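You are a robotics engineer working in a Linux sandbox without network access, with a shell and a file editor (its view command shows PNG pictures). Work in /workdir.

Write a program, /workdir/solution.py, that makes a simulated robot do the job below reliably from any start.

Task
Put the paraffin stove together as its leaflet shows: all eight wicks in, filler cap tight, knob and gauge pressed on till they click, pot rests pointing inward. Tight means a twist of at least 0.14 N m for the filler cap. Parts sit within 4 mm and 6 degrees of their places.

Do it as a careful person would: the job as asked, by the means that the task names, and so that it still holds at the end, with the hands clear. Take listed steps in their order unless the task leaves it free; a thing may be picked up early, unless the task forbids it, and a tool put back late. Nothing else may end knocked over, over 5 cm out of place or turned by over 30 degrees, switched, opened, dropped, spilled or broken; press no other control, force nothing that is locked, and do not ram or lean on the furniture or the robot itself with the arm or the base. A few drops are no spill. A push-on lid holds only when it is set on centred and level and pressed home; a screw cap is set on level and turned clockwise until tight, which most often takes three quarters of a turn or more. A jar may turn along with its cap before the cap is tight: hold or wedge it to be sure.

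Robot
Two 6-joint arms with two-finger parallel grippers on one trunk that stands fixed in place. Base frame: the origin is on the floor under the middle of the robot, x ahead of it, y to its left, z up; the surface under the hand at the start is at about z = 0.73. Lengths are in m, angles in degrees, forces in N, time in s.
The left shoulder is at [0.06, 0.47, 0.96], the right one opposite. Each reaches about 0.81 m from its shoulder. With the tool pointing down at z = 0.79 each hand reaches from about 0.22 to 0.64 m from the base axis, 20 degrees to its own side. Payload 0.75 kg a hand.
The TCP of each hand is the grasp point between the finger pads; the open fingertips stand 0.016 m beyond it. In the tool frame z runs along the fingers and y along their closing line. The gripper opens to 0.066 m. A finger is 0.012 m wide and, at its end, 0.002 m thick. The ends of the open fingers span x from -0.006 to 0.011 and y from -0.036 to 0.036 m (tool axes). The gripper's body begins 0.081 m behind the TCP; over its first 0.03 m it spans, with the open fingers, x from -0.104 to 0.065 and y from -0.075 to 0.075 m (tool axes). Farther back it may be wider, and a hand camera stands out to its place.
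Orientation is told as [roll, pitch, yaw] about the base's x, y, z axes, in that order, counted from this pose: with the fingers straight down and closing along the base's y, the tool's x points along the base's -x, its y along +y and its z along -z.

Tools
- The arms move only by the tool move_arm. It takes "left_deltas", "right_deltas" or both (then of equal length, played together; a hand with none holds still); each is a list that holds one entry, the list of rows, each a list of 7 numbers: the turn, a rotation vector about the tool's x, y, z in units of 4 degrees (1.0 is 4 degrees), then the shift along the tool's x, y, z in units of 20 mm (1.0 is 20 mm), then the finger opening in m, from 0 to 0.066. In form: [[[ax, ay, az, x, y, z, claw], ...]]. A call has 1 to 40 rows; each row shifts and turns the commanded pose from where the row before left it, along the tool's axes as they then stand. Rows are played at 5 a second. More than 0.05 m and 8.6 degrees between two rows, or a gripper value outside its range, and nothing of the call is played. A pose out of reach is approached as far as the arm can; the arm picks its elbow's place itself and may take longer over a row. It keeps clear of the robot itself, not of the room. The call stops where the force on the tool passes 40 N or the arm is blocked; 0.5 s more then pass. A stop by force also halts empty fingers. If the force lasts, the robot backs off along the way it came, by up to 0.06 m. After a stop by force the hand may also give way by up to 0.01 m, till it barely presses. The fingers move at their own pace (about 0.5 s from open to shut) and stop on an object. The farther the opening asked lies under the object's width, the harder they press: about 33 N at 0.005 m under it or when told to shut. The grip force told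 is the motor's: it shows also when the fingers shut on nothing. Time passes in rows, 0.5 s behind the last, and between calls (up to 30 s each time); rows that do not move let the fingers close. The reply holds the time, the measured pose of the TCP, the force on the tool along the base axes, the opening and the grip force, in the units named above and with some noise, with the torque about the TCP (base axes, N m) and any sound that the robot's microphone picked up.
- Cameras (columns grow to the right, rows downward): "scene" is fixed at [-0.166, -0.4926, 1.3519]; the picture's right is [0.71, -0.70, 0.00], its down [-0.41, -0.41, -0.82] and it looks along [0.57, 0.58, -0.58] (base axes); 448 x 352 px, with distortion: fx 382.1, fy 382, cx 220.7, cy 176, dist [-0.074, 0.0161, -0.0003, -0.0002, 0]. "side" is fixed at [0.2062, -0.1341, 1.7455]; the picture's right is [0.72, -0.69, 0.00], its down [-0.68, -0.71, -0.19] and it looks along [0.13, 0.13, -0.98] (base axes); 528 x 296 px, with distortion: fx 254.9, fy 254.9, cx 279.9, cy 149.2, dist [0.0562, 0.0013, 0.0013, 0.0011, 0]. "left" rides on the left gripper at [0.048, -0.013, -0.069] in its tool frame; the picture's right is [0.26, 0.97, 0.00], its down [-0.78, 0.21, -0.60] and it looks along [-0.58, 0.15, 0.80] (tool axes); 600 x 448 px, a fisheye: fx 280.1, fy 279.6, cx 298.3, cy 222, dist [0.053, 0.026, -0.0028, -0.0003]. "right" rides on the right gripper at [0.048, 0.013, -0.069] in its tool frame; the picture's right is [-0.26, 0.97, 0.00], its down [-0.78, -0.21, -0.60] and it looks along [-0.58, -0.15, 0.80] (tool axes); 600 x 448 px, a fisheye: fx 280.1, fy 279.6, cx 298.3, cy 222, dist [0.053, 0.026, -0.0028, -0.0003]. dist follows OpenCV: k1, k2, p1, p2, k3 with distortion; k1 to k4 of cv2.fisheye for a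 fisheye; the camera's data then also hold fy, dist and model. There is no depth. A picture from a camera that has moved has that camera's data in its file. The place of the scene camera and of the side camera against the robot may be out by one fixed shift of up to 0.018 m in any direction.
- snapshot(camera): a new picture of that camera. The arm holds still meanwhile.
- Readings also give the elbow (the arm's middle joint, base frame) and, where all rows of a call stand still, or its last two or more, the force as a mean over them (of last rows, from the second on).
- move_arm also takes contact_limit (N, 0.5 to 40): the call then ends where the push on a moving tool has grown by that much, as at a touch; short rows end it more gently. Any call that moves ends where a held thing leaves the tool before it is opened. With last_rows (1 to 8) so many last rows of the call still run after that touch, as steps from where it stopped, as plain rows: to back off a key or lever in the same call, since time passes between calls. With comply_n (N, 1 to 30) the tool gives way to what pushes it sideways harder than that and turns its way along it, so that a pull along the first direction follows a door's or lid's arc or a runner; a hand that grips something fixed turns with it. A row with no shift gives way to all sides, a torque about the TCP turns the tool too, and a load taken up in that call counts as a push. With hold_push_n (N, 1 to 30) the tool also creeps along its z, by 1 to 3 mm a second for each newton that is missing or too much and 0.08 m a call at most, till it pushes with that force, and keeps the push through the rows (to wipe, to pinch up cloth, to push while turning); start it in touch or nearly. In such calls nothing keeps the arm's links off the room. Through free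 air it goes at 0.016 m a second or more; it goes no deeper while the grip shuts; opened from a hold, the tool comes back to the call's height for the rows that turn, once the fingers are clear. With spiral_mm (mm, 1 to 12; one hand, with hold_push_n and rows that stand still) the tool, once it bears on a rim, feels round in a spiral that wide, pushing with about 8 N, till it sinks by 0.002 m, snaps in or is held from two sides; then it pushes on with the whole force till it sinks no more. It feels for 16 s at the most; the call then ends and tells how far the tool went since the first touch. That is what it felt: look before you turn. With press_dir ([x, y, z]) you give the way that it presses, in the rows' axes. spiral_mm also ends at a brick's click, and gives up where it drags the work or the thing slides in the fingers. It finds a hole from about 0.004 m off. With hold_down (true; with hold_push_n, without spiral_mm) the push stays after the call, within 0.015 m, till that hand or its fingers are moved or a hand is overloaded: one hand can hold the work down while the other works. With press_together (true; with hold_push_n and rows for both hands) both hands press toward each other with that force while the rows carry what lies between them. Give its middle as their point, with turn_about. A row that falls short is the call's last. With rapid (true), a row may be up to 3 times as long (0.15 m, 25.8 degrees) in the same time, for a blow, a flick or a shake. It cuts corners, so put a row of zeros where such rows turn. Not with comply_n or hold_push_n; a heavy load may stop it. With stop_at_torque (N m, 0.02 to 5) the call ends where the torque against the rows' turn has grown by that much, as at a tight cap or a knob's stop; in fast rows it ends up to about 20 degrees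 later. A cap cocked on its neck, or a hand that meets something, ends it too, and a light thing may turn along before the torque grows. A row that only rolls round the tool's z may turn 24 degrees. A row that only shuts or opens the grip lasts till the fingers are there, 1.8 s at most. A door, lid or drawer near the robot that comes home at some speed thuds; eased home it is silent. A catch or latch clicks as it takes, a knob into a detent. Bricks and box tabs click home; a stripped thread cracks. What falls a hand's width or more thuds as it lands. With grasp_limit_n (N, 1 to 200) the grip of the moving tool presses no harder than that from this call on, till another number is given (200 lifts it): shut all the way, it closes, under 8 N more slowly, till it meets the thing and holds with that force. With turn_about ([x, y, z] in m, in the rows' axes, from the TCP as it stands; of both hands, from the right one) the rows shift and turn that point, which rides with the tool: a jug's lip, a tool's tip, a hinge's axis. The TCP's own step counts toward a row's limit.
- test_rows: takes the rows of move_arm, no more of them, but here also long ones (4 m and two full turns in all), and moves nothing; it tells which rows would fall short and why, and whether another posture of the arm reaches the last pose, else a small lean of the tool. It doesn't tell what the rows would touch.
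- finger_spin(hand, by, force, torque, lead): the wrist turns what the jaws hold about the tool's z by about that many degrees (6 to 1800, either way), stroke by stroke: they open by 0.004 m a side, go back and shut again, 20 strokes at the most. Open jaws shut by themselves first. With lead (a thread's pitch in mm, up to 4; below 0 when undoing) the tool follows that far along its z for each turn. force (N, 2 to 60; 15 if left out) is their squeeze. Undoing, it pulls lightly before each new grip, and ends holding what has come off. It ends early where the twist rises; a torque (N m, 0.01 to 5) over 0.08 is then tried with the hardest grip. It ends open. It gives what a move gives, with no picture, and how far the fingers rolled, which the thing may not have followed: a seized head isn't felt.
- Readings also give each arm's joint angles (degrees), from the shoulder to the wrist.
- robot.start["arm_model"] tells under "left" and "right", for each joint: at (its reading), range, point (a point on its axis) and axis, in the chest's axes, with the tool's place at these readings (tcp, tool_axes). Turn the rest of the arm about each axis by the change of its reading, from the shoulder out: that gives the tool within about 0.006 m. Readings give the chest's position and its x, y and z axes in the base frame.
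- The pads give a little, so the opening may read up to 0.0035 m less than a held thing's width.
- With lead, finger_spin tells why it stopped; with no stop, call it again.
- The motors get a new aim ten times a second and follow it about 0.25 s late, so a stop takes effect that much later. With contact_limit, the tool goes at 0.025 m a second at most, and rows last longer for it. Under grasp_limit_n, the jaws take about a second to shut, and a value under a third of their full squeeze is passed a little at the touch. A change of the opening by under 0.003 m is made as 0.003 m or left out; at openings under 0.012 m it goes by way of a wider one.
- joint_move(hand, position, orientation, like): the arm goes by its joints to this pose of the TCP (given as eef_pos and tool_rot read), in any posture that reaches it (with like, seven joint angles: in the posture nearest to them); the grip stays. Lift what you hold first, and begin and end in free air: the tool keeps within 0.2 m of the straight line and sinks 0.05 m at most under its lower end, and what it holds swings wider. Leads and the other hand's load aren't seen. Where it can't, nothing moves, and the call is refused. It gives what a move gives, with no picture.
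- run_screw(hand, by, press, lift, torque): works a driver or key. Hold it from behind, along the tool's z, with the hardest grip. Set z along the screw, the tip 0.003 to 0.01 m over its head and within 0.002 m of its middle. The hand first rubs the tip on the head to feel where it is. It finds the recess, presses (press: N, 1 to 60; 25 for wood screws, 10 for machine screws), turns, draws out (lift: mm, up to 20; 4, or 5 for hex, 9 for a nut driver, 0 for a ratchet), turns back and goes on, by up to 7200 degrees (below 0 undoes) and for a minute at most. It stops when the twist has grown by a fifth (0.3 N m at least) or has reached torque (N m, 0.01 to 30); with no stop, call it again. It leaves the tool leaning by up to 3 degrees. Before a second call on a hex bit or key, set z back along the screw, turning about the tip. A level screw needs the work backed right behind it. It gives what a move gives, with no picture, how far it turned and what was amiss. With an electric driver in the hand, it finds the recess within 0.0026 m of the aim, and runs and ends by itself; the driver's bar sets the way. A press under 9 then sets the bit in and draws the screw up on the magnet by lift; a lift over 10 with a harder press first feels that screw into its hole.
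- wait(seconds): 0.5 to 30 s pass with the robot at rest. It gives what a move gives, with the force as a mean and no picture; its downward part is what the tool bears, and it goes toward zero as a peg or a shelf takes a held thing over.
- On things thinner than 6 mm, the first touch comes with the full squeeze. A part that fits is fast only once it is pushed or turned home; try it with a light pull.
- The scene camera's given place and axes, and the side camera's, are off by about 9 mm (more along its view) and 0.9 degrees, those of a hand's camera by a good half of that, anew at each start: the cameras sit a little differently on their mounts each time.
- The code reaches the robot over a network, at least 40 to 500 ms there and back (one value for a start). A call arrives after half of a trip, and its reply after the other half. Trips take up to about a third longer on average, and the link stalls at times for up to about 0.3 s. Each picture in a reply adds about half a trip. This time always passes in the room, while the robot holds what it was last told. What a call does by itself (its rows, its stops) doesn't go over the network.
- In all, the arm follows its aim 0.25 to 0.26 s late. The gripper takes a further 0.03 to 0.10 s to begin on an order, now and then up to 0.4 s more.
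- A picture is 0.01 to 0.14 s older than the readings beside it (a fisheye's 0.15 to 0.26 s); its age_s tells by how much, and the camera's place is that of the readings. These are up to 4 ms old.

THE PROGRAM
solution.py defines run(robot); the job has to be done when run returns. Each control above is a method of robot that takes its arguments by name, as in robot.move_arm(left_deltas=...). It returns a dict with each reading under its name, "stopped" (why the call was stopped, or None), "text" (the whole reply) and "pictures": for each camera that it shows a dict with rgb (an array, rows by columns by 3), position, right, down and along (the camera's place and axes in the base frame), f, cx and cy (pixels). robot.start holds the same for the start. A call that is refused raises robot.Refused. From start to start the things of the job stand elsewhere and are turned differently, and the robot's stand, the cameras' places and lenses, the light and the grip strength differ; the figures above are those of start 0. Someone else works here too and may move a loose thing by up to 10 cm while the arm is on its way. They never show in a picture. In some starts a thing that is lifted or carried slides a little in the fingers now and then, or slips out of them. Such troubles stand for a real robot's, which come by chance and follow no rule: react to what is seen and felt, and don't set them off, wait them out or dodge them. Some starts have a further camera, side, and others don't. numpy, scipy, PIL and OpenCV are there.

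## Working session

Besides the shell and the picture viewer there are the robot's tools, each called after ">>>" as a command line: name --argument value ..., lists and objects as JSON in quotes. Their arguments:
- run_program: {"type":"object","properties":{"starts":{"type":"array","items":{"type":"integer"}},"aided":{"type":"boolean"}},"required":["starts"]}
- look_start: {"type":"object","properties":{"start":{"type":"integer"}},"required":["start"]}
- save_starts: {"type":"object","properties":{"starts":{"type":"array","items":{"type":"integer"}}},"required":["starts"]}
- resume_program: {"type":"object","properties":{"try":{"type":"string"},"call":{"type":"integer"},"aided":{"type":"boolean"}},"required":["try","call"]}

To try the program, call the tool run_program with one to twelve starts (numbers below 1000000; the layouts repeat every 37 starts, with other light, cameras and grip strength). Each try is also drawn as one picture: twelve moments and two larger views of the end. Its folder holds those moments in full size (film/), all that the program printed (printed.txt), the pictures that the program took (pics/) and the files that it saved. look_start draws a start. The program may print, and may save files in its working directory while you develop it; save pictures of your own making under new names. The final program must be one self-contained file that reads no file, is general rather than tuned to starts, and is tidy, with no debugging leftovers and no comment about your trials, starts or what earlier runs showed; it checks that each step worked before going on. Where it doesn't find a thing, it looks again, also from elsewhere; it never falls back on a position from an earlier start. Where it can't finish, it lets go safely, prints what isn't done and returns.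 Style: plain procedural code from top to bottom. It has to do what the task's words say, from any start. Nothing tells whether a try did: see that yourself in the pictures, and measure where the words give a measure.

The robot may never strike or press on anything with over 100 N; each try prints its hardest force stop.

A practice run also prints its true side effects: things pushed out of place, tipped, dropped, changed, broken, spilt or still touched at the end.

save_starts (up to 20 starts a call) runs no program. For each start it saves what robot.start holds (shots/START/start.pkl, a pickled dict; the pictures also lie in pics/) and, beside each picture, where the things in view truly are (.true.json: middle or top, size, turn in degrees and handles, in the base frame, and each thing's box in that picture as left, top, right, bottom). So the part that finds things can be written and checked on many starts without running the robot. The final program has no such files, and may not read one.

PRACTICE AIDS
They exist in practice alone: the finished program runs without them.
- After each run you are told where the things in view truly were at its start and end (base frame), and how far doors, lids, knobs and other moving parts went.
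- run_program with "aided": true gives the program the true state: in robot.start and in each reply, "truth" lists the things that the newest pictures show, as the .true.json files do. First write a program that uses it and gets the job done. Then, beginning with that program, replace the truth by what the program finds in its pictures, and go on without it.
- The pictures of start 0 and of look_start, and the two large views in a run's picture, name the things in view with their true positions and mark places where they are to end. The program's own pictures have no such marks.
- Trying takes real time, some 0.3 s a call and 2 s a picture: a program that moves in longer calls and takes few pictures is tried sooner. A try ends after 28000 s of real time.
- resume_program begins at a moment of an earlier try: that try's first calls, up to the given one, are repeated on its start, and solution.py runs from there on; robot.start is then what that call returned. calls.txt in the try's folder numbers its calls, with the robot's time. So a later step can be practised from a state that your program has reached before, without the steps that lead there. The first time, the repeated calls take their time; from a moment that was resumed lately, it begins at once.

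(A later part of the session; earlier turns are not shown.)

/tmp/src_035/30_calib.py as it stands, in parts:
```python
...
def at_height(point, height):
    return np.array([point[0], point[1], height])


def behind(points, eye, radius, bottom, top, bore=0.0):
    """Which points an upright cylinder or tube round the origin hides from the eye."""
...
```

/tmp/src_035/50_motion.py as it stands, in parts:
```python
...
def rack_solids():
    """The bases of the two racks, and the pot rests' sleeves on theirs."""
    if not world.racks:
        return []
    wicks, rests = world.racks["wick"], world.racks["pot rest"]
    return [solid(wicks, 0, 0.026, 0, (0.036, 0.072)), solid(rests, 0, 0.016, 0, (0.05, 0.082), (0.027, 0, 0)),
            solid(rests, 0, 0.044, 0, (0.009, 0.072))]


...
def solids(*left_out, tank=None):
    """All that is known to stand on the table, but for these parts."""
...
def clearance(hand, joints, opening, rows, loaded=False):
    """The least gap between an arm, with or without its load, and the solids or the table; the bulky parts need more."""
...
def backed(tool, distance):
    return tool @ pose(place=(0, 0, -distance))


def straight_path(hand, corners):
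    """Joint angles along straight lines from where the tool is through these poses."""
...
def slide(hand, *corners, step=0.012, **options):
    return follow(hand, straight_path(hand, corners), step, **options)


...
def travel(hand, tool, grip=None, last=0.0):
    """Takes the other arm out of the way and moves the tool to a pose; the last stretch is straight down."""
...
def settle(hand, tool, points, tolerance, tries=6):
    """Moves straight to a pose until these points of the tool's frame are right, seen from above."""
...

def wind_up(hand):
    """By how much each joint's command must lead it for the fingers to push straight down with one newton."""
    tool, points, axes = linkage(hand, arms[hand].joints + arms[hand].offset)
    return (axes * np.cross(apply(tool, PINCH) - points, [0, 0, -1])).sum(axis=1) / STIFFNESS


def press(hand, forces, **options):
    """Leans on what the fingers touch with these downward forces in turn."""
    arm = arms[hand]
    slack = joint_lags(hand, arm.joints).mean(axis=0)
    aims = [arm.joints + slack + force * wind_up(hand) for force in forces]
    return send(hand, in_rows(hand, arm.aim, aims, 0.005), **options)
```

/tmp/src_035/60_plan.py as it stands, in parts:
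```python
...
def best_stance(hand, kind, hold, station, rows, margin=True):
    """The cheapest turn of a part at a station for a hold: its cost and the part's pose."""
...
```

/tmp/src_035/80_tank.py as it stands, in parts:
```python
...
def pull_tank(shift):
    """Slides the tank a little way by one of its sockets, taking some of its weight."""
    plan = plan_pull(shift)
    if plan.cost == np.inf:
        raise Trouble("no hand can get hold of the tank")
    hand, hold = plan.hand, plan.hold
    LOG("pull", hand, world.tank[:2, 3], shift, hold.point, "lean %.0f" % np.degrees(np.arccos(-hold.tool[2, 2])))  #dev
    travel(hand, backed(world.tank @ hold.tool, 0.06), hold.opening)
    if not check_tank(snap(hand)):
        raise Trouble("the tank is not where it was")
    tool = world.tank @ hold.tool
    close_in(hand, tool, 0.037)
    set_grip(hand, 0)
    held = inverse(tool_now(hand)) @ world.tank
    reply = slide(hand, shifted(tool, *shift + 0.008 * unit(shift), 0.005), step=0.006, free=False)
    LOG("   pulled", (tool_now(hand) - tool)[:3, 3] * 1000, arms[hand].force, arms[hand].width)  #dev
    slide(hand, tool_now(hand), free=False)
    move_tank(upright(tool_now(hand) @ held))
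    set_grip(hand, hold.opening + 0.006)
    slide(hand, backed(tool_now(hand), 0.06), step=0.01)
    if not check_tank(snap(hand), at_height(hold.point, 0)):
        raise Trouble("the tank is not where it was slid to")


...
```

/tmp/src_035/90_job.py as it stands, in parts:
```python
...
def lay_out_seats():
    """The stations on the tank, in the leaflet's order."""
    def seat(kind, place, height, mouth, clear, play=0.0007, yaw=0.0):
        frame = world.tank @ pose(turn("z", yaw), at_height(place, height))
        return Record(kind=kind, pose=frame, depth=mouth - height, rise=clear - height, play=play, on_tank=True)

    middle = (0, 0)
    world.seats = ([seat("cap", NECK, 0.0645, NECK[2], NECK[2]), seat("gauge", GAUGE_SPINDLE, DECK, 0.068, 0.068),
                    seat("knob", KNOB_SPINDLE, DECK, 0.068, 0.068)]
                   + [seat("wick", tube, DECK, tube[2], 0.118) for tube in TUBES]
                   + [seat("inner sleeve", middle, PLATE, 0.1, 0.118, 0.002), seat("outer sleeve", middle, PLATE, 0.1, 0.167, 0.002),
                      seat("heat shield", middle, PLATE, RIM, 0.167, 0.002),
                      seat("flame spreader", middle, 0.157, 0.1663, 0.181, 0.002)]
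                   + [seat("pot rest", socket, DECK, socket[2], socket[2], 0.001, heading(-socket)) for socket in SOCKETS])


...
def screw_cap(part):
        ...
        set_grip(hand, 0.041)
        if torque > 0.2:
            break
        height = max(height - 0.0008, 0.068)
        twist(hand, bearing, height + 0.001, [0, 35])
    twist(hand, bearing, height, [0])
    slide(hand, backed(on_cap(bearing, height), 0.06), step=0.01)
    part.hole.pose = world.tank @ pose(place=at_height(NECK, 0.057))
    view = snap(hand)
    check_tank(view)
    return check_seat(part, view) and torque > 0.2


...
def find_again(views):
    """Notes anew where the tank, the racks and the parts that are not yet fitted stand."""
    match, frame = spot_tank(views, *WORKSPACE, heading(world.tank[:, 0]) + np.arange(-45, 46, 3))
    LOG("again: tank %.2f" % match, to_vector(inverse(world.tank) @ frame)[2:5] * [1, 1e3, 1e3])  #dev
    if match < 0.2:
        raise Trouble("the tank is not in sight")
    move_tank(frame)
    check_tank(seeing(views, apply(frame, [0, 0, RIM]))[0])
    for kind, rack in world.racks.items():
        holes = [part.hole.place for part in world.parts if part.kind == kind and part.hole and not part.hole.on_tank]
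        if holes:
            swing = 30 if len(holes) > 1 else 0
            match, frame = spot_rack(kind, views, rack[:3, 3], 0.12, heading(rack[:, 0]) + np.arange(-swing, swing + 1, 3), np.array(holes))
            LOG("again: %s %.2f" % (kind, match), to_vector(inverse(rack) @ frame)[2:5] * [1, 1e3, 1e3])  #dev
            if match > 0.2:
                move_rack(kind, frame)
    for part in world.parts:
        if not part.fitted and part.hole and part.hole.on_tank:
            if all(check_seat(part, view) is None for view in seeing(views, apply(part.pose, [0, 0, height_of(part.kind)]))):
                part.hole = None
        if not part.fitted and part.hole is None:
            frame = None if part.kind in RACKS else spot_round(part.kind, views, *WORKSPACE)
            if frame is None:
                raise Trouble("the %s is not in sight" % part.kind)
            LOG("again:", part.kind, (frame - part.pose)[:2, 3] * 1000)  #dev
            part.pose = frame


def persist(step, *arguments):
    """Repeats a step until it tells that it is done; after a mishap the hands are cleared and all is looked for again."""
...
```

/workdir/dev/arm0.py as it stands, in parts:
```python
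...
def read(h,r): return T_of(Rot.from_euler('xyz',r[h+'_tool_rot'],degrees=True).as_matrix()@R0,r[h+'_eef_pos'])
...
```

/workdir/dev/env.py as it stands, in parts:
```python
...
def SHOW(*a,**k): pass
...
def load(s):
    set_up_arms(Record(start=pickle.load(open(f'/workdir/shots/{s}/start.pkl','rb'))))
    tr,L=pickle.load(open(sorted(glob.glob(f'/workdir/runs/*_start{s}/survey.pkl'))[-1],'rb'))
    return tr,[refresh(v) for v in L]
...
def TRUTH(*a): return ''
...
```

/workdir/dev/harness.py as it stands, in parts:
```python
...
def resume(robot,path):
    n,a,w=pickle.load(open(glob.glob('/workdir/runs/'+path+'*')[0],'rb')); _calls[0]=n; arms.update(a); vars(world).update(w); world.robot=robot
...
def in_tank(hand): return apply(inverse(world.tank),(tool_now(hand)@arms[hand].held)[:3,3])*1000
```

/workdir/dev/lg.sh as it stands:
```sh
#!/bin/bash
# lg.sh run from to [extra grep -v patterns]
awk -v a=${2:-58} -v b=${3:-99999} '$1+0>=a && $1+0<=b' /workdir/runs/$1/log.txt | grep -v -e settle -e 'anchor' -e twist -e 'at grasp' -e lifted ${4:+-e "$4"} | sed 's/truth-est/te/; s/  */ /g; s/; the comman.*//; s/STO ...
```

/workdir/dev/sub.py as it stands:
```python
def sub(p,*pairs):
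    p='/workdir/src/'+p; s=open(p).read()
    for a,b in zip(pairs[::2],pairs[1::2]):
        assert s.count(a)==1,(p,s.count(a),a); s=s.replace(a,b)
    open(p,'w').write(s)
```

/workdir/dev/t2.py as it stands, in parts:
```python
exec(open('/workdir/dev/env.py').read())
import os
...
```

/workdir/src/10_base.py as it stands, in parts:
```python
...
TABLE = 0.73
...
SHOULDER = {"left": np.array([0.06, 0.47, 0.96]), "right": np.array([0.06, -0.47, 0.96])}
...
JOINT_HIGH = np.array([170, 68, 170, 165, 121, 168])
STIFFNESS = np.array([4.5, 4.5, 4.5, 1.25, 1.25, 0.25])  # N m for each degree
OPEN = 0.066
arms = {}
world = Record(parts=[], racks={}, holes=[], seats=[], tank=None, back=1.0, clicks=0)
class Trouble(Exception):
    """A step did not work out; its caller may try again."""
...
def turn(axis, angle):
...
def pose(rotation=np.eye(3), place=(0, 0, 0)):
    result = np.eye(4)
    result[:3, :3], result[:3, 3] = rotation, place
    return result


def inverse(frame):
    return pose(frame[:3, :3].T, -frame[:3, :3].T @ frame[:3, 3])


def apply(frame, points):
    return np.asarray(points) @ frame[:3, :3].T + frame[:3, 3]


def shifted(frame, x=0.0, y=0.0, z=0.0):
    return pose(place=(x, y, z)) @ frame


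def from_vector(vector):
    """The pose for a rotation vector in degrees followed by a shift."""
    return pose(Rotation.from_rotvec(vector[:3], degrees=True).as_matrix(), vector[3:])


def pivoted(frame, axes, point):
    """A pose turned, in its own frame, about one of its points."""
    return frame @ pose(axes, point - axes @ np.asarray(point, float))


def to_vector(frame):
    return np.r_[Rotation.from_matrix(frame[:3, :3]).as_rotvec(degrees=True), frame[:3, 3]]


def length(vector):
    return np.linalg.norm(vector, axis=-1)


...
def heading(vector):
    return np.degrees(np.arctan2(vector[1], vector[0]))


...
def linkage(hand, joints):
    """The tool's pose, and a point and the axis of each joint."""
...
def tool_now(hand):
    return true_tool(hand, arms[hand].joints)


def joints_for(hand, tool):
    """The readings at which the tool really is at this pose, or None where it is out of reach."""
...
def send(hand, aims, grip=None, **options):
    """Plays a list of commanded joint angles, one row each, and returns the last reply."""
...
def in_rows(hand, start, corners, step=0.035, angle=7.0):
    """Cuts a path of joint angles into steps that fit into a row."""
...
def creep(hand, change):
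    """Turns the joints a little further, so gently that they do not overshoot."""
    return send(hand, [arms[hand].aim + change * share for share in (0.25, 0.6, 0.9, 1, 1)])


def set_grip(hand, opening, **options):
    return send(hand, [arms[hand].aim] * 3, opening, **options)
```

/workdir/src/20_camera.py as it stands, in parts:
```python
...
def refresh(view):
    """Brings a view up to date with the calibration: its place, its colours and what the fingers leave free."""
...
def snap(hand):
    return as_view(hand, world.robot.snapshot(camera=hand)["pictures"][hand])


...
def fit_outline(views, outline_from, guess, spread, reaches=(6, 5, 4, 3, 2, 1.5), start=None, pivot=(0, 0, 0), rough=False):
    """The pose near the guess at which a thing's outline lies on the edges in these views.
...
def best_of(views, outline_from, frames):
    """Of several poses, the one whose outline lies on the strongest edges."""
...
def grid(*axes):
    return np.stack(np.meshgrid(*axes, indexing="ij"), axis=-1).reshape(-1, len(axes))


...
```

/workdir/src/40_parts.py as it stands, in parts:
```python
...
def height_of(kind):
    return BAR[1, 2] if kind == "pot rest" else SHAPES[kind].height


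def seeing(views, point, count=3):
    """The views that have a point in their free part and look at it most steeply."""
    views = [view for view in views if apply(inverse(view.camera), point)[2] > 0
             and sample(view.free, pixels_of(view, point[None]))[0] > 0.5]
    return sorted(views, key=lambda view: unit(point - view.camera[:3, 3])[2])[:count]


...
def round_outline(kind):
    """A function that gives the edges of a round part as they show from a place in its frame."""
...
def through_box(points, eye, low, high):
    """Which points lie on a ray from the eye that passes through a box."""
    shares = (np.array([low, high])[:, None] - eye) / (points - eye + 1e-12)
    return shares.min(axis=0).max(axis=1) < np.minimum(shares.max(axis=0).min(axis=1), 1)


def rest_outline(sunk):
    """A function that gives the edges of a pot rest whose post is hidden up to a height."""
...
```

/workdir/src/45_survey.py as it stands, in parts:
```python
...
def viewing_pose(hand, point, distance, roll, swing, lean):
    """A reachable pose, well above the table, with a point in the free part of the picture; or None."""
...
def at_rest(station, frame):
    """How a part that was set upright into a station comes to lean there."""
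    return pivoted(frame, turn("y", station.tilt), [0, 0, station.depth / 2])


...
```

```bash
cd /workdir; cat > src/70_carry.py <<'E'


# ---------------------------------------------------------------- measuring parts and the tank

def hides(part, view, points):
    """Which points a part hides from a view, with a little to spare."""
    back = inverse(view.tool @ arms[view.hand].held if part.held else part.pose)
    points, eye = apply(back, points), apply(back, view.camera[:3, 3])
    if part.kind == "pot rest":
        return through_box(points, eye, *POST + [[-0.002], [0.002]]) | through_box(points, eye, *BAR + [[-0.002], [0.002]])
    shape = SHAPES[part.kind]
    return behind(points, eye, shape.radius + 0.001, -0.002, shape.height + 0.001, (shape.radius - 0.004) * shape.hollow)


def in_sight(outline_from, frame, *own):
    """The outline of a thing at about this pose without what other parts and the burner hide."""
    def visible_from(eye, view):
        outline = outline_from(eye, view)
        points = apply(frame, outline[:, :3])
        hidden = behind(apply(inverse(world.tank), points), apply(inverse(world.tank), view.camera[:3, 3]), 0.063, 0.085, 0.09)
        for part in world.parts:
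            if not any(part is other for other in own) and (not part.held or arms[view.hand].load is part):
                hidden |= hides(part, view, points)
        return outline[~hidden]

    return visible_from


def outline_for(part, frame, sunk=0.0):
    def outline_from(eye, view):
        outline = (rest_outline(sunk) if part.kind == "pot rest" else round_outline(part.kind))(eye, view)
        return outline[outline[:, 2] >= sunk - 1e-6]

    return in_sight(outline_from, frame, part)


def stove_outline(eye, view):
    """The edges of the tank and of the larger parts that are on it, in the tank's frame."""
    edges = [in_sight(tank_outline, world.tank)(eye, view)]
    for part in world.parts:
        if part.fitted and part.kind not in RACKS:
            place = apply(inverse(world.tank), part.pose[:3, 3])
            outline = outline_for(part, world.tank @ pose(place=place), 0.01 * SHAPES[part.kind].hollow)(eye - place, view)
            edges.append(outline + np.pad(place, (0, 9)))
    return np.concatenate(edges)


def upright(frame):
    return pose(turn("z", heading(frame[:, 0])), at_height(frame[:, 3], TABLE))


def move_along(holes, change):
    """Notes that these holes have moved, with what stands in them."""
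    for hole in holes:
        hole.pose = change @ hole.pose
        for part in world.parts:
            if part.hole is hole and not part.held:
                part.pose = change @ part.pose


def move_tank(frame):
    move_along(world.seats, frame @ inverse(world.tank))
    world.tank = frame


def move_rack(kind, frame):
    move_along([hole for hole in world.holes if hole.kind == kind], frame @ inverse(world.racks[kind]))
    world.racks[kind] = frame


def check_tank(views, pivot=(0, 0, 0)):
    """Refines the tank's pose from views; tells whether it was seen about where it should be, or turned about a pivot."""
    spread = [0.01, 0.01, 1.5, 0.003, 0.003, 0.0003]
    fit = fit_outline(views, stove_outline, world.tank, spread)
    if fit.share < 0.65:
        steps = np.arange(-0.012, 0.0121, 0.002)
        start = best_of(views, stove_outline, [shifted(pivoted(world.tank, turn("z", yaw), pivot), x, y)
                                               for yaw, x, y in grid(np.arange(-12, 13, 2), steps, steps)])
        fit = max(fit, fit_outline(views, stove_outline, start, spread), key=lambda fit: fit.count)
    LOG("   tank %.2f/%d" % (fit.share, fit.count), to_vector(inverse(world.tank) @ fit.pose)[2:] * [1, 1e3, 1e3, 1e3])  #dev
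    SHOW(views[-1], fit.pose, stove_outline, "tank")  #dev
    if fit.share < 0.5 or fit.count < (12 if fit.share > 0.75 else 25):
        return False
    move_tank(upright(fit.pose))
    return True


def fit_part(part, views, guess, spread, pivot, starts, tag):
    """The best fit of a part's outline from several first poses; None where it is not seen."""
    sunk = part.hole.depth + 0.002 if part.hole and not part.held and height_of(part.kind) > 0.03 else 0.0
    outline_from = outline_for(part, guess, sunk)
    firsts = [(best_of(views, outline_from, starts), (4, 3, 2, 2)), (guess, (6, 4, 3, 2, 2)), (guess, (14, 10, 8, 6, 4, 3, 2, 2))]
    fit = max((fit_outline(views, outline_from, guess, spread, reaches, start, pivot, True) for start, reaches in firsts),
              key=lambda fit: fit.count)
    LOG("   %s %s %.2f/%d" % (tag, part.kind, fit.share, fit.count), to_vector(inverse(guess) @ fit.pose) * [1, 1, 1, 1e3, 1e3, 1e3], TRUTH(part.kind, fit.pose))  #dev
    SHOW(views[-1], fit.pose, outline_from, tag)  #dev
    return fit.pose if fit.share > 0.5 and fit.count > 8 else None


def check_part(part, view):
    """Refines a standing part's pose from a view; tells whether it was seen about where it should be."""
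    hole = part.hole
    if hole and hole.on_tank:
        check_tank([view])
        return check_seat(part, [view]) is not None
    tilt = 1.5 if hole else 0.01
    spread = [tilt, tilt, 4 if part.kind == "pot rest" else 0.01, 0.003, 0.003, 0.0002 if hole else 0.0004]
    steps = np.arange(-0.012, 0.0121, 0.001)
    found = fit_part(part, [view], part.pose, spread, (0, 0, hole.depth if hole else 0),
                     [shifted(part.pose, x, y) for x, y in grid(steps, steps)], "part")
    if found is None:
        return False
    if hole:
        move_rack(part.kind, shifted(world.racks[part.kind], *(apply(found - part.pose, [0, 0, hole.depth]))[:2]))
    part.pose = found
    return True


def check_seat(part, views):
    """Measures a part that is in a seat; tells whether it sits right, and None where it is not seen."""
    seat = part.hole
    guess = spun_like(part.kind, at_rest(seat, seat.pose), part.pose)
    spread = [2, 2, 4 if part.kind == "pot rest" else 0.01, seat.play, seat.play, 0.004]
    found = fit_part(part, views, guess, spread, (0, 0, seat.depth),
                     [shifted(guess, z=high) for high in np.arange(0, seat.depth + 0.003, 0.001)], "seat")
    miss = None if found is None else to_vector(inverse(guess) @ found)
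    if found is None or miss[5] < -0.004:
        return None
    part.pose = found
    return length(miss[:2]) < 4 and abs(miss[2]) < 5 and length(miss[3:5]) < 0.0035 and miss[5] < 0.003


def inspect(hand, part):
    """Looks at a part in its seat from several sides; tells whether it sits right, and None where it is not seen."""
    top, views = apply(part.hole.pose, [0, 0, height_of(part.kind) - 0.01]), []
    for way in ((-60, 70, 15), (0, 0, 0), (60, -70, 15)):
        tool = viewing_pose(hand, top, 0.19, *way)
        if tool is not None and clearance(hand, joints_for(hand, tool), OPEN, solids()) > 0.01:
            travel(hand, tool, OPEN)
            views.append(snap(hand))
    return check_seat(part, views) if views and check_tank(views) else None


def check_load(hand, views):
    """Refines how the load sits in the fingers from what stays the same in these views; tells whether it was seen."""
    arm = arms[hand]
    view = refresh(Record(**{**vars(views[-1]), "rgb": np.median([view.rgb for view in views], axis=0).astype(np.uint8)}))
    pinch, guess = apply(inverse(arm.held), PINCH), view.tool @ arm.held
    drops, doubt = ([0], 0.0002) if arm.load.kind == "wick" else (np.arange(-0.003, 0.0121, 0.001), 0.0015)
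    starts = [shifted(pivoted(view.tool, turn("y", angle), PINCH) @ arm.held, z=-drop) for angle, drop in grid(np.arange(-24, 25, 0.5), drops)]
    spread = [3, 3, 2, 0.0005, 0.0005, doubt]
    found = fit_part(arm.load, [view], guess, spread, pinch, starts, "load")
    if found is not None:
        arm.held = inverse(view.tool) @ found
    return found is not None


# ---------------------------------------------------------------- picking up and setting down

# Where to try for a hole, in steps of a lattice; a load is less sure across the fingers' closing line than along it.
PECKS = np.array(sorted(((x + y / 2, 0.87 * y) for x, y in grid(range(-6, 7), range(-3, 4))), key=lambda spot: np.hypot(0.6 * spot[0], spot[1])))


def on_table(frame):
    return Record(pose=frame, depth=0.0, rise=0.01, tilt=0, play=0.005, on_tank=False)


def station_of(part):
    return Record(**{**vars(part.hole), "pose": part.pose}) if part.hole else on_table(part.pose)


def spun_like(kind, frame, other):
    """A round part's pose turned about its own axis to face like another pose."""
    return frame if kind == "pot rest" else frame @ pose(turn("z", heading((inverse(frame) @ other)[:, 0])))


def close_in(hand, tool, last):
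    """Brings the open fingers to a pose; they are lined up before the last stretch."""
    slide(hand, backed(tool, last + 0.015), backed(tool, last), step=0.008)
    settle(hand, backed(tool, last), [PINCH], 0.002)
    slide(hand, tool, step=0.008, free=False)


def gripping(hand):
    """Whether the fingers stand as far apart as the hold on their load asks."""
    arm = arms[hand]
    return max(arm.hold.width - 0.005, 0.0006) < arm.width < arm.hold.width + 0.003


def stance_at(hand, kind, hold, station, rows):
    """How to turn a part at a station for a hold, with room to spare if that can be had."""
    for margin in (True, False):
        stance = best_stance(hand, kind, hold, station, rows, margin)[1]
        if stance is not None:
            return stance
    raise Trouble("the %s hand does not get at the %s's place" % (hand, kind))


def pick(part, hand, hold):
    arm = arms[hand]
    stance = stance_at(hand, part.kind, hold, station_of(part), solids(part))
    travel(hand, backed(stance @ hold.tool, 0.045), hold.opening)
    if not check_part(part, snap(hand)):
        raise Trouble("the %s is not where it was" % part.kind)
    part.pose = spun_like(part.kind, part.pose, stance)
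    tool = part.pose @ hold.tool
    close_in(hand, tool, 0.02)
    miss = to_vector(inverse(tool_now(hand)) @ tool)
    LOG("   at grasp", miss * [1, 1, 1, 1e3, 1e3, 1e3])  #dev
    arm.hold, arm.held = hold, from_vector(miss * [0, 1, 0, 1, 0, 1]) @ inverse(hold.tool)
    set_grip(hand, 0)
    LOG("   width %.4f" % arm.width)  #dev
    if not gripping(hand):
        raise Trouble("the fingers missed the %s" % part.kind)
    part.held, part.fitted, arm.load = True, False, part
    slide(hand, shifted(tool_now(hand), z=station_of(part).rise + 0.015), step=0.01)
    LOG("   lifted, width %.4f" % arm.width)  #dev


def line_up(hand, station, stance):
    """Looks at the load over a station, a slender one against several backgrounds; returns the tool's pose at the seat."""
    arm = arms[hand]
    above, views = shifted(stance @ inverse(arm.held), z=station.rise + 0.01), []
    asides = [shifted(above, *0.015 * turn("z", bearing)[:2, 0], 0.008) for bearing in (0, 180, 90, 270, 45, 225, 135, 315)]
    asides = [tool for tool in asides if arm.load.kind in RACKS and joints_for(hand, tool) is not None
              and clearance(hand, joints_for(hand, tool), arm.width, solids(), True) > 0.005]
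    for tool in asides[:2] + [above]:
        slide(hand, tool)
        views.append(snap(hand))
    if not (check_load(hand, views if len(views) > 2 else views[-1:]) or gripping(hand)):
        raise Trouble("the %s is not in the hand" % arm.load.kind)
    if station.on_tank and not check_tank(views) and arm.load.kind not in ("outer sleeve", "heat shield"):
        raise Trouble("the tank is not where it was")
    return spun_like(arm.load.kind, station.pose, stance) @ inverse(arm.held)


def lower(hand, tool, station):
    """Lowers the load in small steps along the upright through a pose till it is there or bears on something.

    Returns how high the load stays.
    """
    arm = arms[hand]
    foot, mouth, owed = arm.held[:3, 3], station.depth, 0.0
    slide(hand, shifted(tool, z=mouth + 0.01), shifted(tool, z=mouth + 0.005), step=0.005, free=False)
    miss = apply(tool_now(hand) - tool, foot)
    for step in range(60):
        high, deep = miss[2], miss[2] < mouth - 0.008
        if high < 0.0005 or owed > (0.0025 if abs(high - mouth) < 0.0025 else 0.005):
            break
        askew = step < 12 and high > mouth + 0.001 and length(miss[:2]) > 0.45 * station.play
        drop = min(0.004, high + 0.001) if deep else 0.0003 if askew else 0.0015
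        creep(hand, straight_path(hand, [shifted(tool_now(hand), *-miss[:2], -drop)])[0] - arm.joints)
        miss = apply(tool_now(hand) - tool, foot)
        owed = max(owed + drop - 1.2 * (high - miss[2]), 0)
        LOG("      step", miss * 1000, "drop %.1f owed %.1f" % (drop * 1000, owed * 1000), arm.force)  #dev
    LOG("   lowered in %d" % step, miss * 1000, "mouth %.1f" % (mouth * 1000), arm.force)  #dev
    return miss[2]


def find_way_in(hand, station, stance):
    """Tries for the hole where it is seen and then round about; tells whether the load went in."""
    arm = arms[hand]
    for tries in (3, 11, 23):
        tool, touches = line_up(hand, station, stance), []
        for peck in PECKS[:tries] @ turn("z", heading(tool[:, 1]) - 90)[:2, :2].T:
            touches.append(lower(hand, shifted(tool, *1.6 * station.play * peck), station) - station.depth)
            if not station.depth or touches[-1] < -min(0.008, station.depth / 2):
                return True
            slide(hand, shifted(tool_now(hand), z=0.005), free=False)
        arm.held = arm.held @ pose(place=(0, 0, -np.clip(np.median(touches), -0.003, 0.008)))
        slide(hand, shifted(tool_now(hand), z=station.rise - station.depth + 0.01))
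    return False


def press_on(hand, clicks):
    """Presses the load ever harder until one more click is heard."""
    for force in (8, 14, 20, 25, 30, 34, 37, 37):
        if world.clicks > clicks or press(hand, force)["stopped"]:
            break
        LOG("   press", force, arms[hand].force, in_tank(hand))  #dev
    for force in (5, 0):
        press(hand, force)


def let_go(hand, station):
    arm = arms[hand]
    part = arm.load
    set_grip(hand, arm.hold.opening)
    part.pose = spun_like(part.kind, at_rest(station, station.pose), tool_now(hand) @ arm.held)
    part.hole, part.held, arm.load = station if station.depth else None, False, None
    slide(hand, backed(tool_now(hand), 0.045), step=0.01)


def put(hand, station):
    """Sets the load into a station; tells whether it is seen, or heard, to sit right there."""
    arm = arms[hand]
    part, clicks = arm.load, world.clicks
    snaps = station.on_tank and part.kind in ("gauge", "knob")
    stance = stance_at(hand, part.kind, Record(tool=inverse(arm.held), opening=arm.hold.opening), station, solids())
    travel(hand, shifted(stance @ inverse(arm.held), z=station.rise + 0.015), last=0.015)
    if not find_way_in(hand, station, stance):
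        raise Trouble("the %s does not go in" % part.kind)
    if snaps:
        press_on(hand, clicks)
    let_go(hand, station)
    view = snap(hand)
    if not station.on_tank:
        return check_part(part, view)
    check_tank([view])
    seated = check_seat(part, [view])
    if snaps:
        return world.clicks > clicks
    if not seated or part.kind == "pot rest":
        seated = inspect(hand, part)
    if seated is None:
        raise Trouble("the %s is not seen in its seat" % part.kind)
    return seated


def hop(part, way):
    """Takes a part over the first stretch of its way; tells whether it sits right there."""
    LOG("hop", part.kind, way.hand, "cost %.1f" % way.cost, way.hold.point, "lean %.0f" % np.degrees(np.arccos(-way.hold.tool[2, 2])), "from", part.pose[:2, 3], "to", way.station.pose[:2, 3], "goal", way.goal.pose[:2, 3])  #dev
    part.mishaps.append((way.hand, way.number))
    pick(part, way.hand, way.hold)
    right = put(way.hand, way.station)
    if right:
        part.mishaps.pop()
    return right
E
python3 - <<'E'
import sys; sys.path.insert(0,'/workdir/dev')
from sub import sub
s=open('/workdir/src/50_motion.py').read()
i=s.index('def wind_up(hand):')
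s=s[:i]+'''def press(hand, force):
    """Leans on what the fingers touch, straight down with about this force."""
    arm = arms[hand]
    tool, points, axes = linkage(hand, arm.joints + arm.offset)
    torques = (axes * np.cross(apply(tool, PINCH) - points, arm.force - [0, 0, force])).sum(axis=1)
    return send(hand, in_rows(hand, arm.aim, [arm.aim + torques / STIFFNESS] * 4, 0.005))
'''
open('/workdir/src/50_motion.py','w').write(s)
sub('10_base.py','STIFFNESS = np.array([4.5, 4.5, 4.5, 1.25, 1.25, 0.25])','STIFFNESS = np.array([4.5, 4.5, 7.0, 1.3, 2.6, 0.25])')
s=open('/workdir/src/80_tank.py').read().replace('check_tank(snap(hand)','check_tank([snap(hand)]'); open('/workdir/src/80_tank.py','w').write(s)
sub('90_job.py','if not check_tank(snap(hand)):','if not check_tank([snap(hand)]):',
'''    view = snap(hand)
    check_tank(view)
    return check_seat(part, view) and torque > 0.2''','''    views = [snap(hand)]
    check_tank(views)
    return (check_seat(part, views) or inspect(hand, part)) and torque > 0.2''',
'check_tank(seeing(views, apply(frame, [0, 0, RIM]))[0])','check_tank(seeing(views, apply(frame, [0, 0, RIM])))',
'if all(check_seat(part, view) is None for view in seeing(views, apply(part.pose, [0, 0, height_of(part.kind)]))):','if check_seat(part, seeing(views, apply(part.pose, [0, 0, height_of(part.kind)]))) is None:',
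'def seat(kind, place, height, mouth, clear, play=0.0007, yaw=0.0):','def seat(kind, place, height, mouth, clear, play=0.0007, yaw=0.0, tilt=0.0):',
'play=play, on_tank=True','play=play, tilt=tilt, on_tank=True','0.001, heading(-socket))','0.001, heading(-socket), 0.8)')
E
grep -n "check_tank\|check_seat" src/*.py | grep -v "def " | cut -c1-140
cat > dev/main.py <<'E'
def patch():
    for h in world.holes:
        rack=RACKS[h.kind]; h.tilt=rack.tilt; h.play=0.0008; h.pose=world.racks[h.kind]@pose(place=h.place)
    for s in world.seats: s.tilt=0.8*(s.kind=='pot rest')
def main(robot):
    resume(robot,'035_start%d/ck/%s'%(START,{22:'0328',14:'0198',15:'0235'}[START])); patch()
    for kind in (['wick'] if START==22 else ['gauge','knob','wick']):
        for part in sorted([part for part in world.parts if part.kind == kind and not part.fitted], key=lambda part: length(part.pose[:3, 3] - SHOULDER["right"]))[:3]:
            persist(mount, part)
E
ls runs/035_start22/ck runs/035_start14/ck runs/035_start15/ck | tr '\n' ' '
```

```text
src/70_carry.py:104:        check_tank([view])
src/70_carry.py:105:        return check_seat(part, [view]) is not None
src/70_carry.py:141:    return check_seat(part, views) if views and check_tank(views) else None
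src/70_carry.py:232:    if station.on_tank and not check_tank(views) and arm.load.kind not in ("outer sleeve", "heat shield"):
src/70_carry.py:309:    check_tank([view])
src/70_carry.py:310:    seated = check_seat(part, [view])
src/80_tank.py:110:    if not check_tank([snap(hand)]):
src/80_tank.py:122:    if not check_tank([snap(hand)], at_height(hold.point, 0)):
src/90_job.py:51:    if not check_tank([snap(hand)]):
src/90_job.py:78:    check_tank(views)
src/90_job.py:79:    return (check_seat(part, views) or inspect(hand, part)) and torque > 0.2
src/90_job.py:158:    check_tank(seeing(views, apply(frame, [0, 0, RIM])))
src/90_job.py:169:            if check_seat(part, seeing(views, apply(part.pose, [0, 0, height_of(part.kind)]))) is None:
runs/035_start14/ck: 0057_surveyed.pkl 0129_cap.pkl 0198_gauge.pkl 0221_knob.pkl 0241_wick.pkl 0259_wick.pkl 0277_wick.pkl 0298_wick.pkl 0315_wick.pkl 0333_wick.pkl 0352_wick.pkl 0371_wick.pkl 0391_inner_sleeve.pkl 0406_outer_sleeve.pkl 0408_trouble.pkl 0453_heat_shield.pkl 0461_trouble.pkl 0507_flame_spreader.pkl 0523_pot_rest.pkl 0584_pot_rest.pkl 0642_pot_rest.pkl 0665_trouble.pkl 0693_trouble.pkl 0737_trouble.pkl  runs/035_start15/ck: 0057_surveyed.pkl 0059_trouble.pkl 0163_cap.pkl 0235_gauge.pkl 0275_trouble.pkl 0340_knob.pkl 0359_wick.pkl 0379_wick.pkl 0398_wick.pkl 0420_wick.pkl 0444_wick.pkl 0453_trouble.pkl 0497_trouble.pkl 0546_trouble.pkl  runs/035_start22/ck: 0057_surveyed.pkl 0073_trouble.pkl 0163_cap.pkl 0237_gauge.pkl 0261_knob.pkl 0284_wick.pkl 0306_wick.pkl 0329_wick.pkl 0348_wick.pkl 0371_wick.pkl 0390_wick.pkl 0409_wick.pkl 0431_wick.pkl 0453_inner_sleeve.pkl 0468_outer_sleeve.pkl 0483_heat_shield.pkl 0498_flame_spreader.pkl 0513_pot_rest.pkl 0554_pot_rest.pkl 0582_trouble.pkl 
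```

```bash
cd /workdir; sed -i "s/22:'0328'/22:'0329'/" dev/main.py; sed -n '196,200p' runs/035_start14/calls.txt | cut -c1-120
```

```text
196 429.7 s move_arm
197 432.7 s move_arm
198 432.7 s snapshot
199 437.5 s move_arm
200 437.6 s snapshot
```

>>> resume_program --try "035_start14" --call 198 --aided true

```text
start 14: the program ran to its end; ended at 767 s after 192 calls; force stops 0; side effects: none; picture: runs/038_start14/film.png
truly, at the start (base frame, m): stove tank middle [0.533, 0.116, 0.78], turned -100.0 degrees; stove wick middle [0.328, -0.021, 0.767], turned 3.0 degrees; stove wick middle [0.363, -0.019, 0.767], turned 3.0 degrees; stove wick middle [0.33, -0.057, 0.767], turned 3.0 degrees; stove wick middle [0.365, -0.055, 0.767], turned 3.0 degrees; stove wick middle [0.332, -0.093, 0.767], turned 3.0 degrees; stove wick middle [0.367, -0.091, 0.767], turned 3.0 degrees; stove wick middle [0.334, -0.129, 0.767], turned 3.0 degrees; stove wick middle [0.369, -0.127, 0.767], turned 3.0 degrees; inner sleeve middle [0.309, 0.346, 0.767], turned 98.0 degrees; outer sleeve middle [0.437, 0.334, 0.764], turned 83.0 degrees; heat shield middle [0.579, 0.327, 0.774], turned 11.0 degrees; flame spreader middle [0.317, 0.156, 0.743], turned -76.0 degrees; pot rest middle [0.456, -0.087, 0.819], turned -96.0 degrees; pot rest middle [0.498, -0.091, 0.819], turned -96.0 degrees; pot rest middle [0.54, -0.096, 0.819], turned -96.0 degrees
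truly, at the end (base frame, m): stove tank middle [0.348, 0.13, 0.78], turned -93.0 degrees; stove wick middle [0.327, -0.02, 0.767], turned 3.0 degrees; stove wick middle [0.363, -0.018, 0.767], turned 3.0 degrees; stove wick middle [0.329, -0.056, 0.767], turned 3.0 degrees; stove wick middle [0.365, -0.054, 0.767], turned 3.0 degrees; stove wick middle [0.362, 0.16, 0.817], turned 41.0 degrees; stove wick middle [0.367, -0.09, 0.767], turned 3.0 degrees; stove wick middle [0.336, 0.162, 0.817], turned 71.0 degrees; stove wick middle [0.317, 0.144, 0.817], turned 41.0 degrees; inner sleeve middle [0.309, 0.346, 0.767], turned 98.0 degrees; outer sleeve middle [0.375, 0.288, 0.764], turned 83.0 degrees; heat shield middle [0.579, 0.327, 0.774], turned 11.0 degrees; flame spreader middle [0.363, 0.434, 0.743], turned -31.0 degrees; pot rest middle [0.456, -0.087, 0.819], turned -96.0 degrees; pot rest middle [0.498, -0.091, 0.819], turned -96.0 degrees; pot rest middle [0.54, -0.096, 0.819], turned -96.0 degrees
calls 390 clock 767.3 cpu 7
```

```bash
cd /workdir; dev/lg.sh 038_start14 | cut -c1-110 | head -130
```

```text
 198 hop gauge left cost 4.3 [0. 0. 0.011] lean 10 from [ 0.272 -0.084] to [0.414 0.055] goal [0.414 0.055]
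 200 part gauge 0.93/43 [ 0. 0. 0. -0.908 -0.127 -0.044] 
 203 width 0.0252
 207 load gauge 0.81/26 [-0.5 1.3 -0. -0.2 -0.2 -0.6] 
 207 tank 0.73/57 [-0.049 -0.24 -0.306 0.024]
 209 step [ 0.3 -0.4 16.2] drop 1.5 owed 0.9 [0.2 0.9 1.8]
 210 step [ 0.1 -0.1 15.5] drop 0.3 owed 0.4 [-0.3 0.4 1.5]
 211 step [-0.2 0.1 14.4] drop 1.5 owed 0.6 [ 1.5 -0.3 2.2]
 212 step [-0.5 -0.1 13. ] drop 1.5 owed 0.4 [0.5 0.4 1.8]
 213 step [-0.4 -0.1 12. ] drop 1.5 owed 0.7 [0.4 0. 2.2]
 214 step [-0.6 0.1 9.5] drop 1.5 owed 0.0 [-0.2 0.6 1.7]
 215 step [-0.2 0.1 8.6] drop 1.5 owed 0.4 [-1.5 3. 4.4]
 216 step [0. 0.3 4.7] drop 1.5 owed 0.0 [-1. 2. 0.8]
 217 step [0.1 0.2 3.5] drop 1.5 owed 0.1 [-2. 2.9 1.4]
 218 step [ 0.703 -0.317 0.844] drop 4.0 owed 0.8 [-2. 1.2 1.5]
 219 step [ 0.822 -0.453 0.556] drop 1.8 owed 2.3 [-0.4 0.7 8.3]
 220 step [ 0.942 -0.588 0.469] drop 1.6 owed 3.8 [-0.7 1.7 13. ]
 220 lowered in 12 [ 0.942 -0.588 0.469] mouth 12.0 [-0.7 1.7 13. ]
 221 press 8 [-0.5 0.9 8.5] [68.5 69. 56.5]
 222 press 14 [ 1. 0.3 12. ] [68.5 69. 56.5]
 223 press 20 [-0.4 0.1 18.4] [68.3 69.1 56.4]
 224 press 25 [-1.6 2.1 22.7] [68.3 68.9 56.2]
 225 !! heard: snap
 225 press 30 [ 2.3 -3.4 26.3] [67.7 68.6 55.3]
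 230 tank 0.74/70 [ 0.064 -0.102 -0.292 0.437]
 230 seat gauge 0.93/43 [-0.8 1.3 -0. -0.1 -0.1 -0.4] 
 230 hop knob left cost 4.8 [0. 0. 0.011] lean 10 from [0.28 0.462] to [0.285 0.199] goal [0.285 0.199]
 232 part knob 0.94/34 [ 0. -0. -0. 0.029 -0.215 -0.009] 
 235 width 0.0275
 239 load knob 0.68/17 [ 1.4 -0. -0. -0.2 0.3 -0.2] 
 239 tank 0.67/109 [-0.1 0.398 0.465 0.618]
 241 step [-0.7 1. 16.7] drop 0.3 owed 0.0 [-1.6 0.5 2.2]
 242 step [-0.9 1.4 15.1] drop 0.3 owed 0.0 [-2.6 1.8 1.3]
 243 step [-0.8 1.1 14.4] drop 0.3 owed 0.0 [-3. 3.1 0.1]
 244 step [ 0.2 -0.4 14.6] drop 0.3 owed 0.5 [-2.6 3.8 0.8]
 245 step [ 0.4 -0.5 14.3] drop 0.3 owed 0.5 [-1.7 3. 2.1]
 246 step [ 0.6 -0.7 14.2] drop 0.3 owed 0.7 [-2. 1.9 1.2]
 247 step [ 0.6 -0.7 14.1] drop 0.3 owed 0.8 [-1.1 1.4 1. ]
 248 step [ 1. -0.4 13.2] drop 0.3 owed 0.0 [ 0.6 -1.2 2. ]
 249 step [ 0.6 0. 12.9] drop 0.3 owed 0.0 [ 1.2 -1.4 1.3]
 250 step [ 0.3 0.7 12.1] drop 1.5 owed 0.5 [ 0.6 -1.7 0.9]
 251 step [ 0.3 0.3 11.7] drop 1.5 owed 1.6 [0.5 0.5 2.1]
 252 step [-0.2 0.3 10.5] drop 1.5 owed 1.6 [0.1 0.9 1.8]
 253 step [-0.1 -0.2 9.4] drop 1.5 owed 1.8 [0.1 1.6 3.2]
 254 step [ 0.1 -0.1 7.7] drop 1.5 owed 1.3 [0.5 1.4 2.3]
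 255 step [ 0.4 -0.3 7. ] drop 1.5 owed 1.9 [1. 1. 3.2]
 256 step [ 0.1 -0.4 5.6] drop 1.5 owed 1.7 [0.5 1.3 2.8]
 257 step [ 0.3 -0.3 4. ] drop 1.5 owed 1.3 [0.2 1.5 3.7]
 258 step [ 0.323 -0.347 0.866] drop 4.0 owed 1.6 [ 1.6 -0.7 6.9]
 259 step [ 0.322 -0.347 0.666] drop 1.9 owed 3.2 [ 0.7 0.6 13.8]
 260 !! heard: snap
 260 step [ 0.477 0.135 -0.229] drop 1.7 owed 3.8 [ 0.9 1.7 15.8]
 260 lowered in 20 [ 0.477 0.135 -0.229] mouth 12.0 [ 0.9 1.7 15.8]
 265 tank 0.77/144 [ 0.024 0.179 -0.081 0.391]
 265 seat knob 0.69/25 [ 0.1 -1. -0. 0.4 -0.1 0.3] 
 265 hop wick left cost 5.6 [0. 0. 0.054] lean 30 from [ 0.333 -0.133] to [0.339 0.159] goal [0.339 0.159]
 267 part wick 0.93/27 [-0.4 -0.1 0. -0.5 1.7 -0. ] te [1.9 1.9 0. ] tilt 0
 270 width 0.0065
 278 load wick 0.79/26 [-0.2 -1.3 -0. 1.2 -0.6 -0. ] te [-1.6 4. -1. ] tilt 1
 278 tank 0.88/645 [0.187 0.091 0.194 0.734]
 280 step [-0.2 0.5 47.9] drop 0.3 owed 0.0 [-0.2 -1. 1.9]
 281 step [-0.2 0.7 47.5] drop 0.3 owed 0.0 [-0.3 0.1 1.9]
 282 step [-0.4 0.9 47.2] drop 0.3 owed 0.0 [-0.1 0.2 0.9]
 283 step [-0.5 1.1 46.6] drop 0.3 owed 0.0 [-2. 1.1 1.1]
 284 step [-0.7 1.5 44.9] drop 0.3 owed 0.0 [-1.7 1.6 1.7]
 285 step [-0.2 0.7 42.8] drop 1.5 owed 0.0 [-2.2 2.9 -0.1]
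 286 step [ 0.4 0.1 41.5] drop 1.5 owed 0.0 [-2.2 3. 1.1]
 287 step [ 1. -0.6 41.1] drop 1.5 owed 1.0 [-2.7 2.8 1.8]
 288 step [ 1. -1.3 40.4] drop 1.5 owed 1.7 [-1.2 2.1 4.4]
 289 step [ 1. -1.1 39.4] drop 1.5 owed 2.0 [0.6 0. 2.3]
 290 step [-0. -0.2 37.3] drop 1.5 owed 1.0 [ 1.3 -1.6 1.5]
 291 step [ 0.1 -0.7 36.6] drop 1.5 owed 1.7 [0.6 0.3 1.9]
 292 step [-0.1 -0.2 35.4] drop 1.5 owed 1.8 [ 1.2 -0.6 2.4]
 293 step [-0.1 -0.5 32.5] drop 4.0 owed 2.2 [ 2. -0.4 3.2]
 294 step [-0.1 -0.6 28.5] drop 4.0 owed 1.5 [ 2.1 -1.3 2.5]
 295 step [-0.2 -0.5 24.9] drop 4.0 owed 1.1 [ 1.4 -1.4 3.3]
 296 step [-0.4 -0.4 20.8] drop 4.0 owed 0.2 [ 0.7 -0.9 4. ]
 297 step [-0.5 -0.4 16.3] drop 4.0 owed 0.0 [ 0.6 -1.9 2.4]
 298 step [ 0.1 0.2 12.3] drop 4.0 owed 0.0 [ 0.8 -2.4 3. ]
 299 step [-0.1 -0.2 9.1] drop 4.0 owed 0.1 [-0.2 -1.9 2.6]
 300 step [-0.3 -0. 4.8] drop 4.0 owed 0.0 [-0.1 -1.3 3.1]
 301 step [-0.2 -0.4 1.2] drop 4.0 owed 0.0 [-1.4 -1.2 4.5]
 302 step [ 0.103 -0.683 0.846] drop 2.2 owed 1.8 [-4.5 0.2 10.8]
 303 step [ 0.477 -0.624 0.733] drop 1.8 owed 3.5 [-7.5 0.4 17.2]
 304 step [ 0.705 -0.866 0.742] drop 1.7 owed 5.2 [-7.5 1.5 19.9]
 304 lowered in 25 [ 0.705 -0.866 0.742] mouth 44.0 [-7.5 1.5 19.9]
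 307 tank 0.68/173 [ 0.151 -0.326 0.107 0.282]
 307 seat wick 0.82/14 [ 0.5 0. 0. -0.1 0.3 -1.2] te [-2.6 3.1 1.2] tilt 0
 307 hop wick left cost 5.9 [0. 0. 0.054] lean 30 from [ 0.368 -0.129] to [0.319 0.142] goal [0.319 0.142]
 309 part wick 0.93/27 [-0.5 0.1 0. -1.4 -0.2 -0. ] te [2.3 2.2 0. ] tilt 0
 312 width 0.0067
 320 load wick 0.65/22 [ 0.391 -0.812 0.018 0.669 -0.018 -0.068] te [-1.8 3.7 -1.1] tilt 0
 320 tank 0.76/524 [-0.126 0.345 -0.304 0.893]
 322 step [-0.2 1.4 48. ] drop 0.3 owed 0.0 [ 0.3 -2. 2. ]
 323 step [-0.3 1.6 47.6] drop 0.3 owed 0.0 [-1.7 1.7 1. ]
 324 step [-0.4 1.7 45.9] drop 0.3 owed 0.0 [-1.8 2.3 1.6]
 325 step [-0.3 1.9 44.6] drop 0.3 owed 0.0 [-1.3 3.6 0.4]
 326 step [ 0.2 0.5 43.1] drop 1.5 owed 0.0 [-1.6 3.2 0.3]
 327 step [ 0.9 -0.3 41.9] drop 1.5 owed 0.1 [-1.6 3.6 1.5]
 328 step [ 1. -0.6 41.7] drop 1.5 owed 1.4 [-0.9 3.2 1.3]
 329 step [ 1.4 -1.4 41.4] drop 1.5 owed 2.5 [-0.4 3. 2.8]
 330 step [ 0.8 -1.5 39.9] drop 1.5 owed 2.2 [1.3 0. 1.4]
 331 step [ 0.1 -0.6 38.1] drop 1.5 owed 1.5 [ 2.5 -2.3 2.5]
 332 step [ 0.1 -0.5 37.6] drop 1.5 owed 2.4 [ 1.9 -1.1 2.2]
 333 step [-0.1 -0.4 36.6] drop 1.5 owed 2.7 [ 1.9 -0.6 2.9]
 334 step [-0.1 -0.3 35.5] drop 1.5 owed 2.9 [ 1.2 -0.2 2.7]
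 335 step [-0.3 -0.3 32.3] drop 4.0 owed 3.1 [ 1.9 -0.6 3. ]
 336 step [-0.2 -0.5 28.7] drop 4.0 owed 2.7 [ 1.8 -0.8 2.5]
 337 step [-0.5 -0.1 24.1] drop 4.0 owed 1.3 [ 0.5 -1.5 2.7]
 338 step [-0.3 -0.4 19.5] drop 4.0 owed 0.0 [ 1. -0.2 2.4]
 339 step [-0.4 0.2 15.6] drop 4.0 owed 0.0 [ 0.8 -0.9 2.5]
 340 step [-0.6 0.1 11.4] drop 4.0 owed 0.0 [ 1.2 -0.8 3.4]
 341 step [-0.2 -0.5 7.4] drop 4.0 owed 0.0 [-0.4 -1.3 2.5]
 342 step [-0.4 0.5 3.8] drop 4.0 owed 0.0 [-0.5 -0.6 3.7]
 343 step [-0.017 -0.064 0.902] drop 4.0 owed 0.6 [-4.3 1.8 9.2]
 344 step [ 0.144 -0.308 0.788] drop 1.9 owed 2.3 [-6.3 4.3 13.1]
 345 step [ 0.471 -0.931 0.784] drop 1.8 owed 4.1 [-10. 6.5 15.8]
 346 step [ 1. -1.4 1. ] drop 1.8 owed 6.1 [-10. 7.5 22.7]
 346 lowered in 25 [ 1. -1.4 1. ] mouth 44.0 [-10. 7.5 22.7]
 349 tank 0.73/191 [-0.01 -0.044 0.555 0.638]
 349 seat wick 0.82/14 [ 0.349 -0.196 0. 0.162 -0.041 -0.707] te [-2.6 2.9 0.7] tilt 0
 349 hop wick left cost 4.8 [0. 0. 0.054] lean 20 from [ 0.329 -0.095] to [0.365 0.157] goal [0.365 0.157]
 351 part wick 0.97/28 [-0.2 -0.1 0. 0.6 1.1 -0. ] te [0.7 2. 0. ] tilt 0
 354 width 0.0067
 362 load wick 0.91/29 [ 0.684 -0.481 -0.176 0.41 0.115 -0.029] te [-2. 4.4 -0.5] tilt 1
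 362 tank 0.85/555 [-0.059 0.053 0.024 0.473]
 364 step [ 0.3 0.1 49.8] drop 0.3 owed 0.0 [-0.3 -0.7 2.1]
 365 step [ 0.3 -0.2 48.4] drop 1.5 owed 0.0 [-0.6 -0.6 1.7]
 366 step [-0.4 0.8 47. ] drop 0.3 owed 0.0 [-0.4 -1.1 2.4]
 367 step [-0.5 1.1 46.7] drop 0.3 owed 0.0 [-1.2 0.5 1.9]
```

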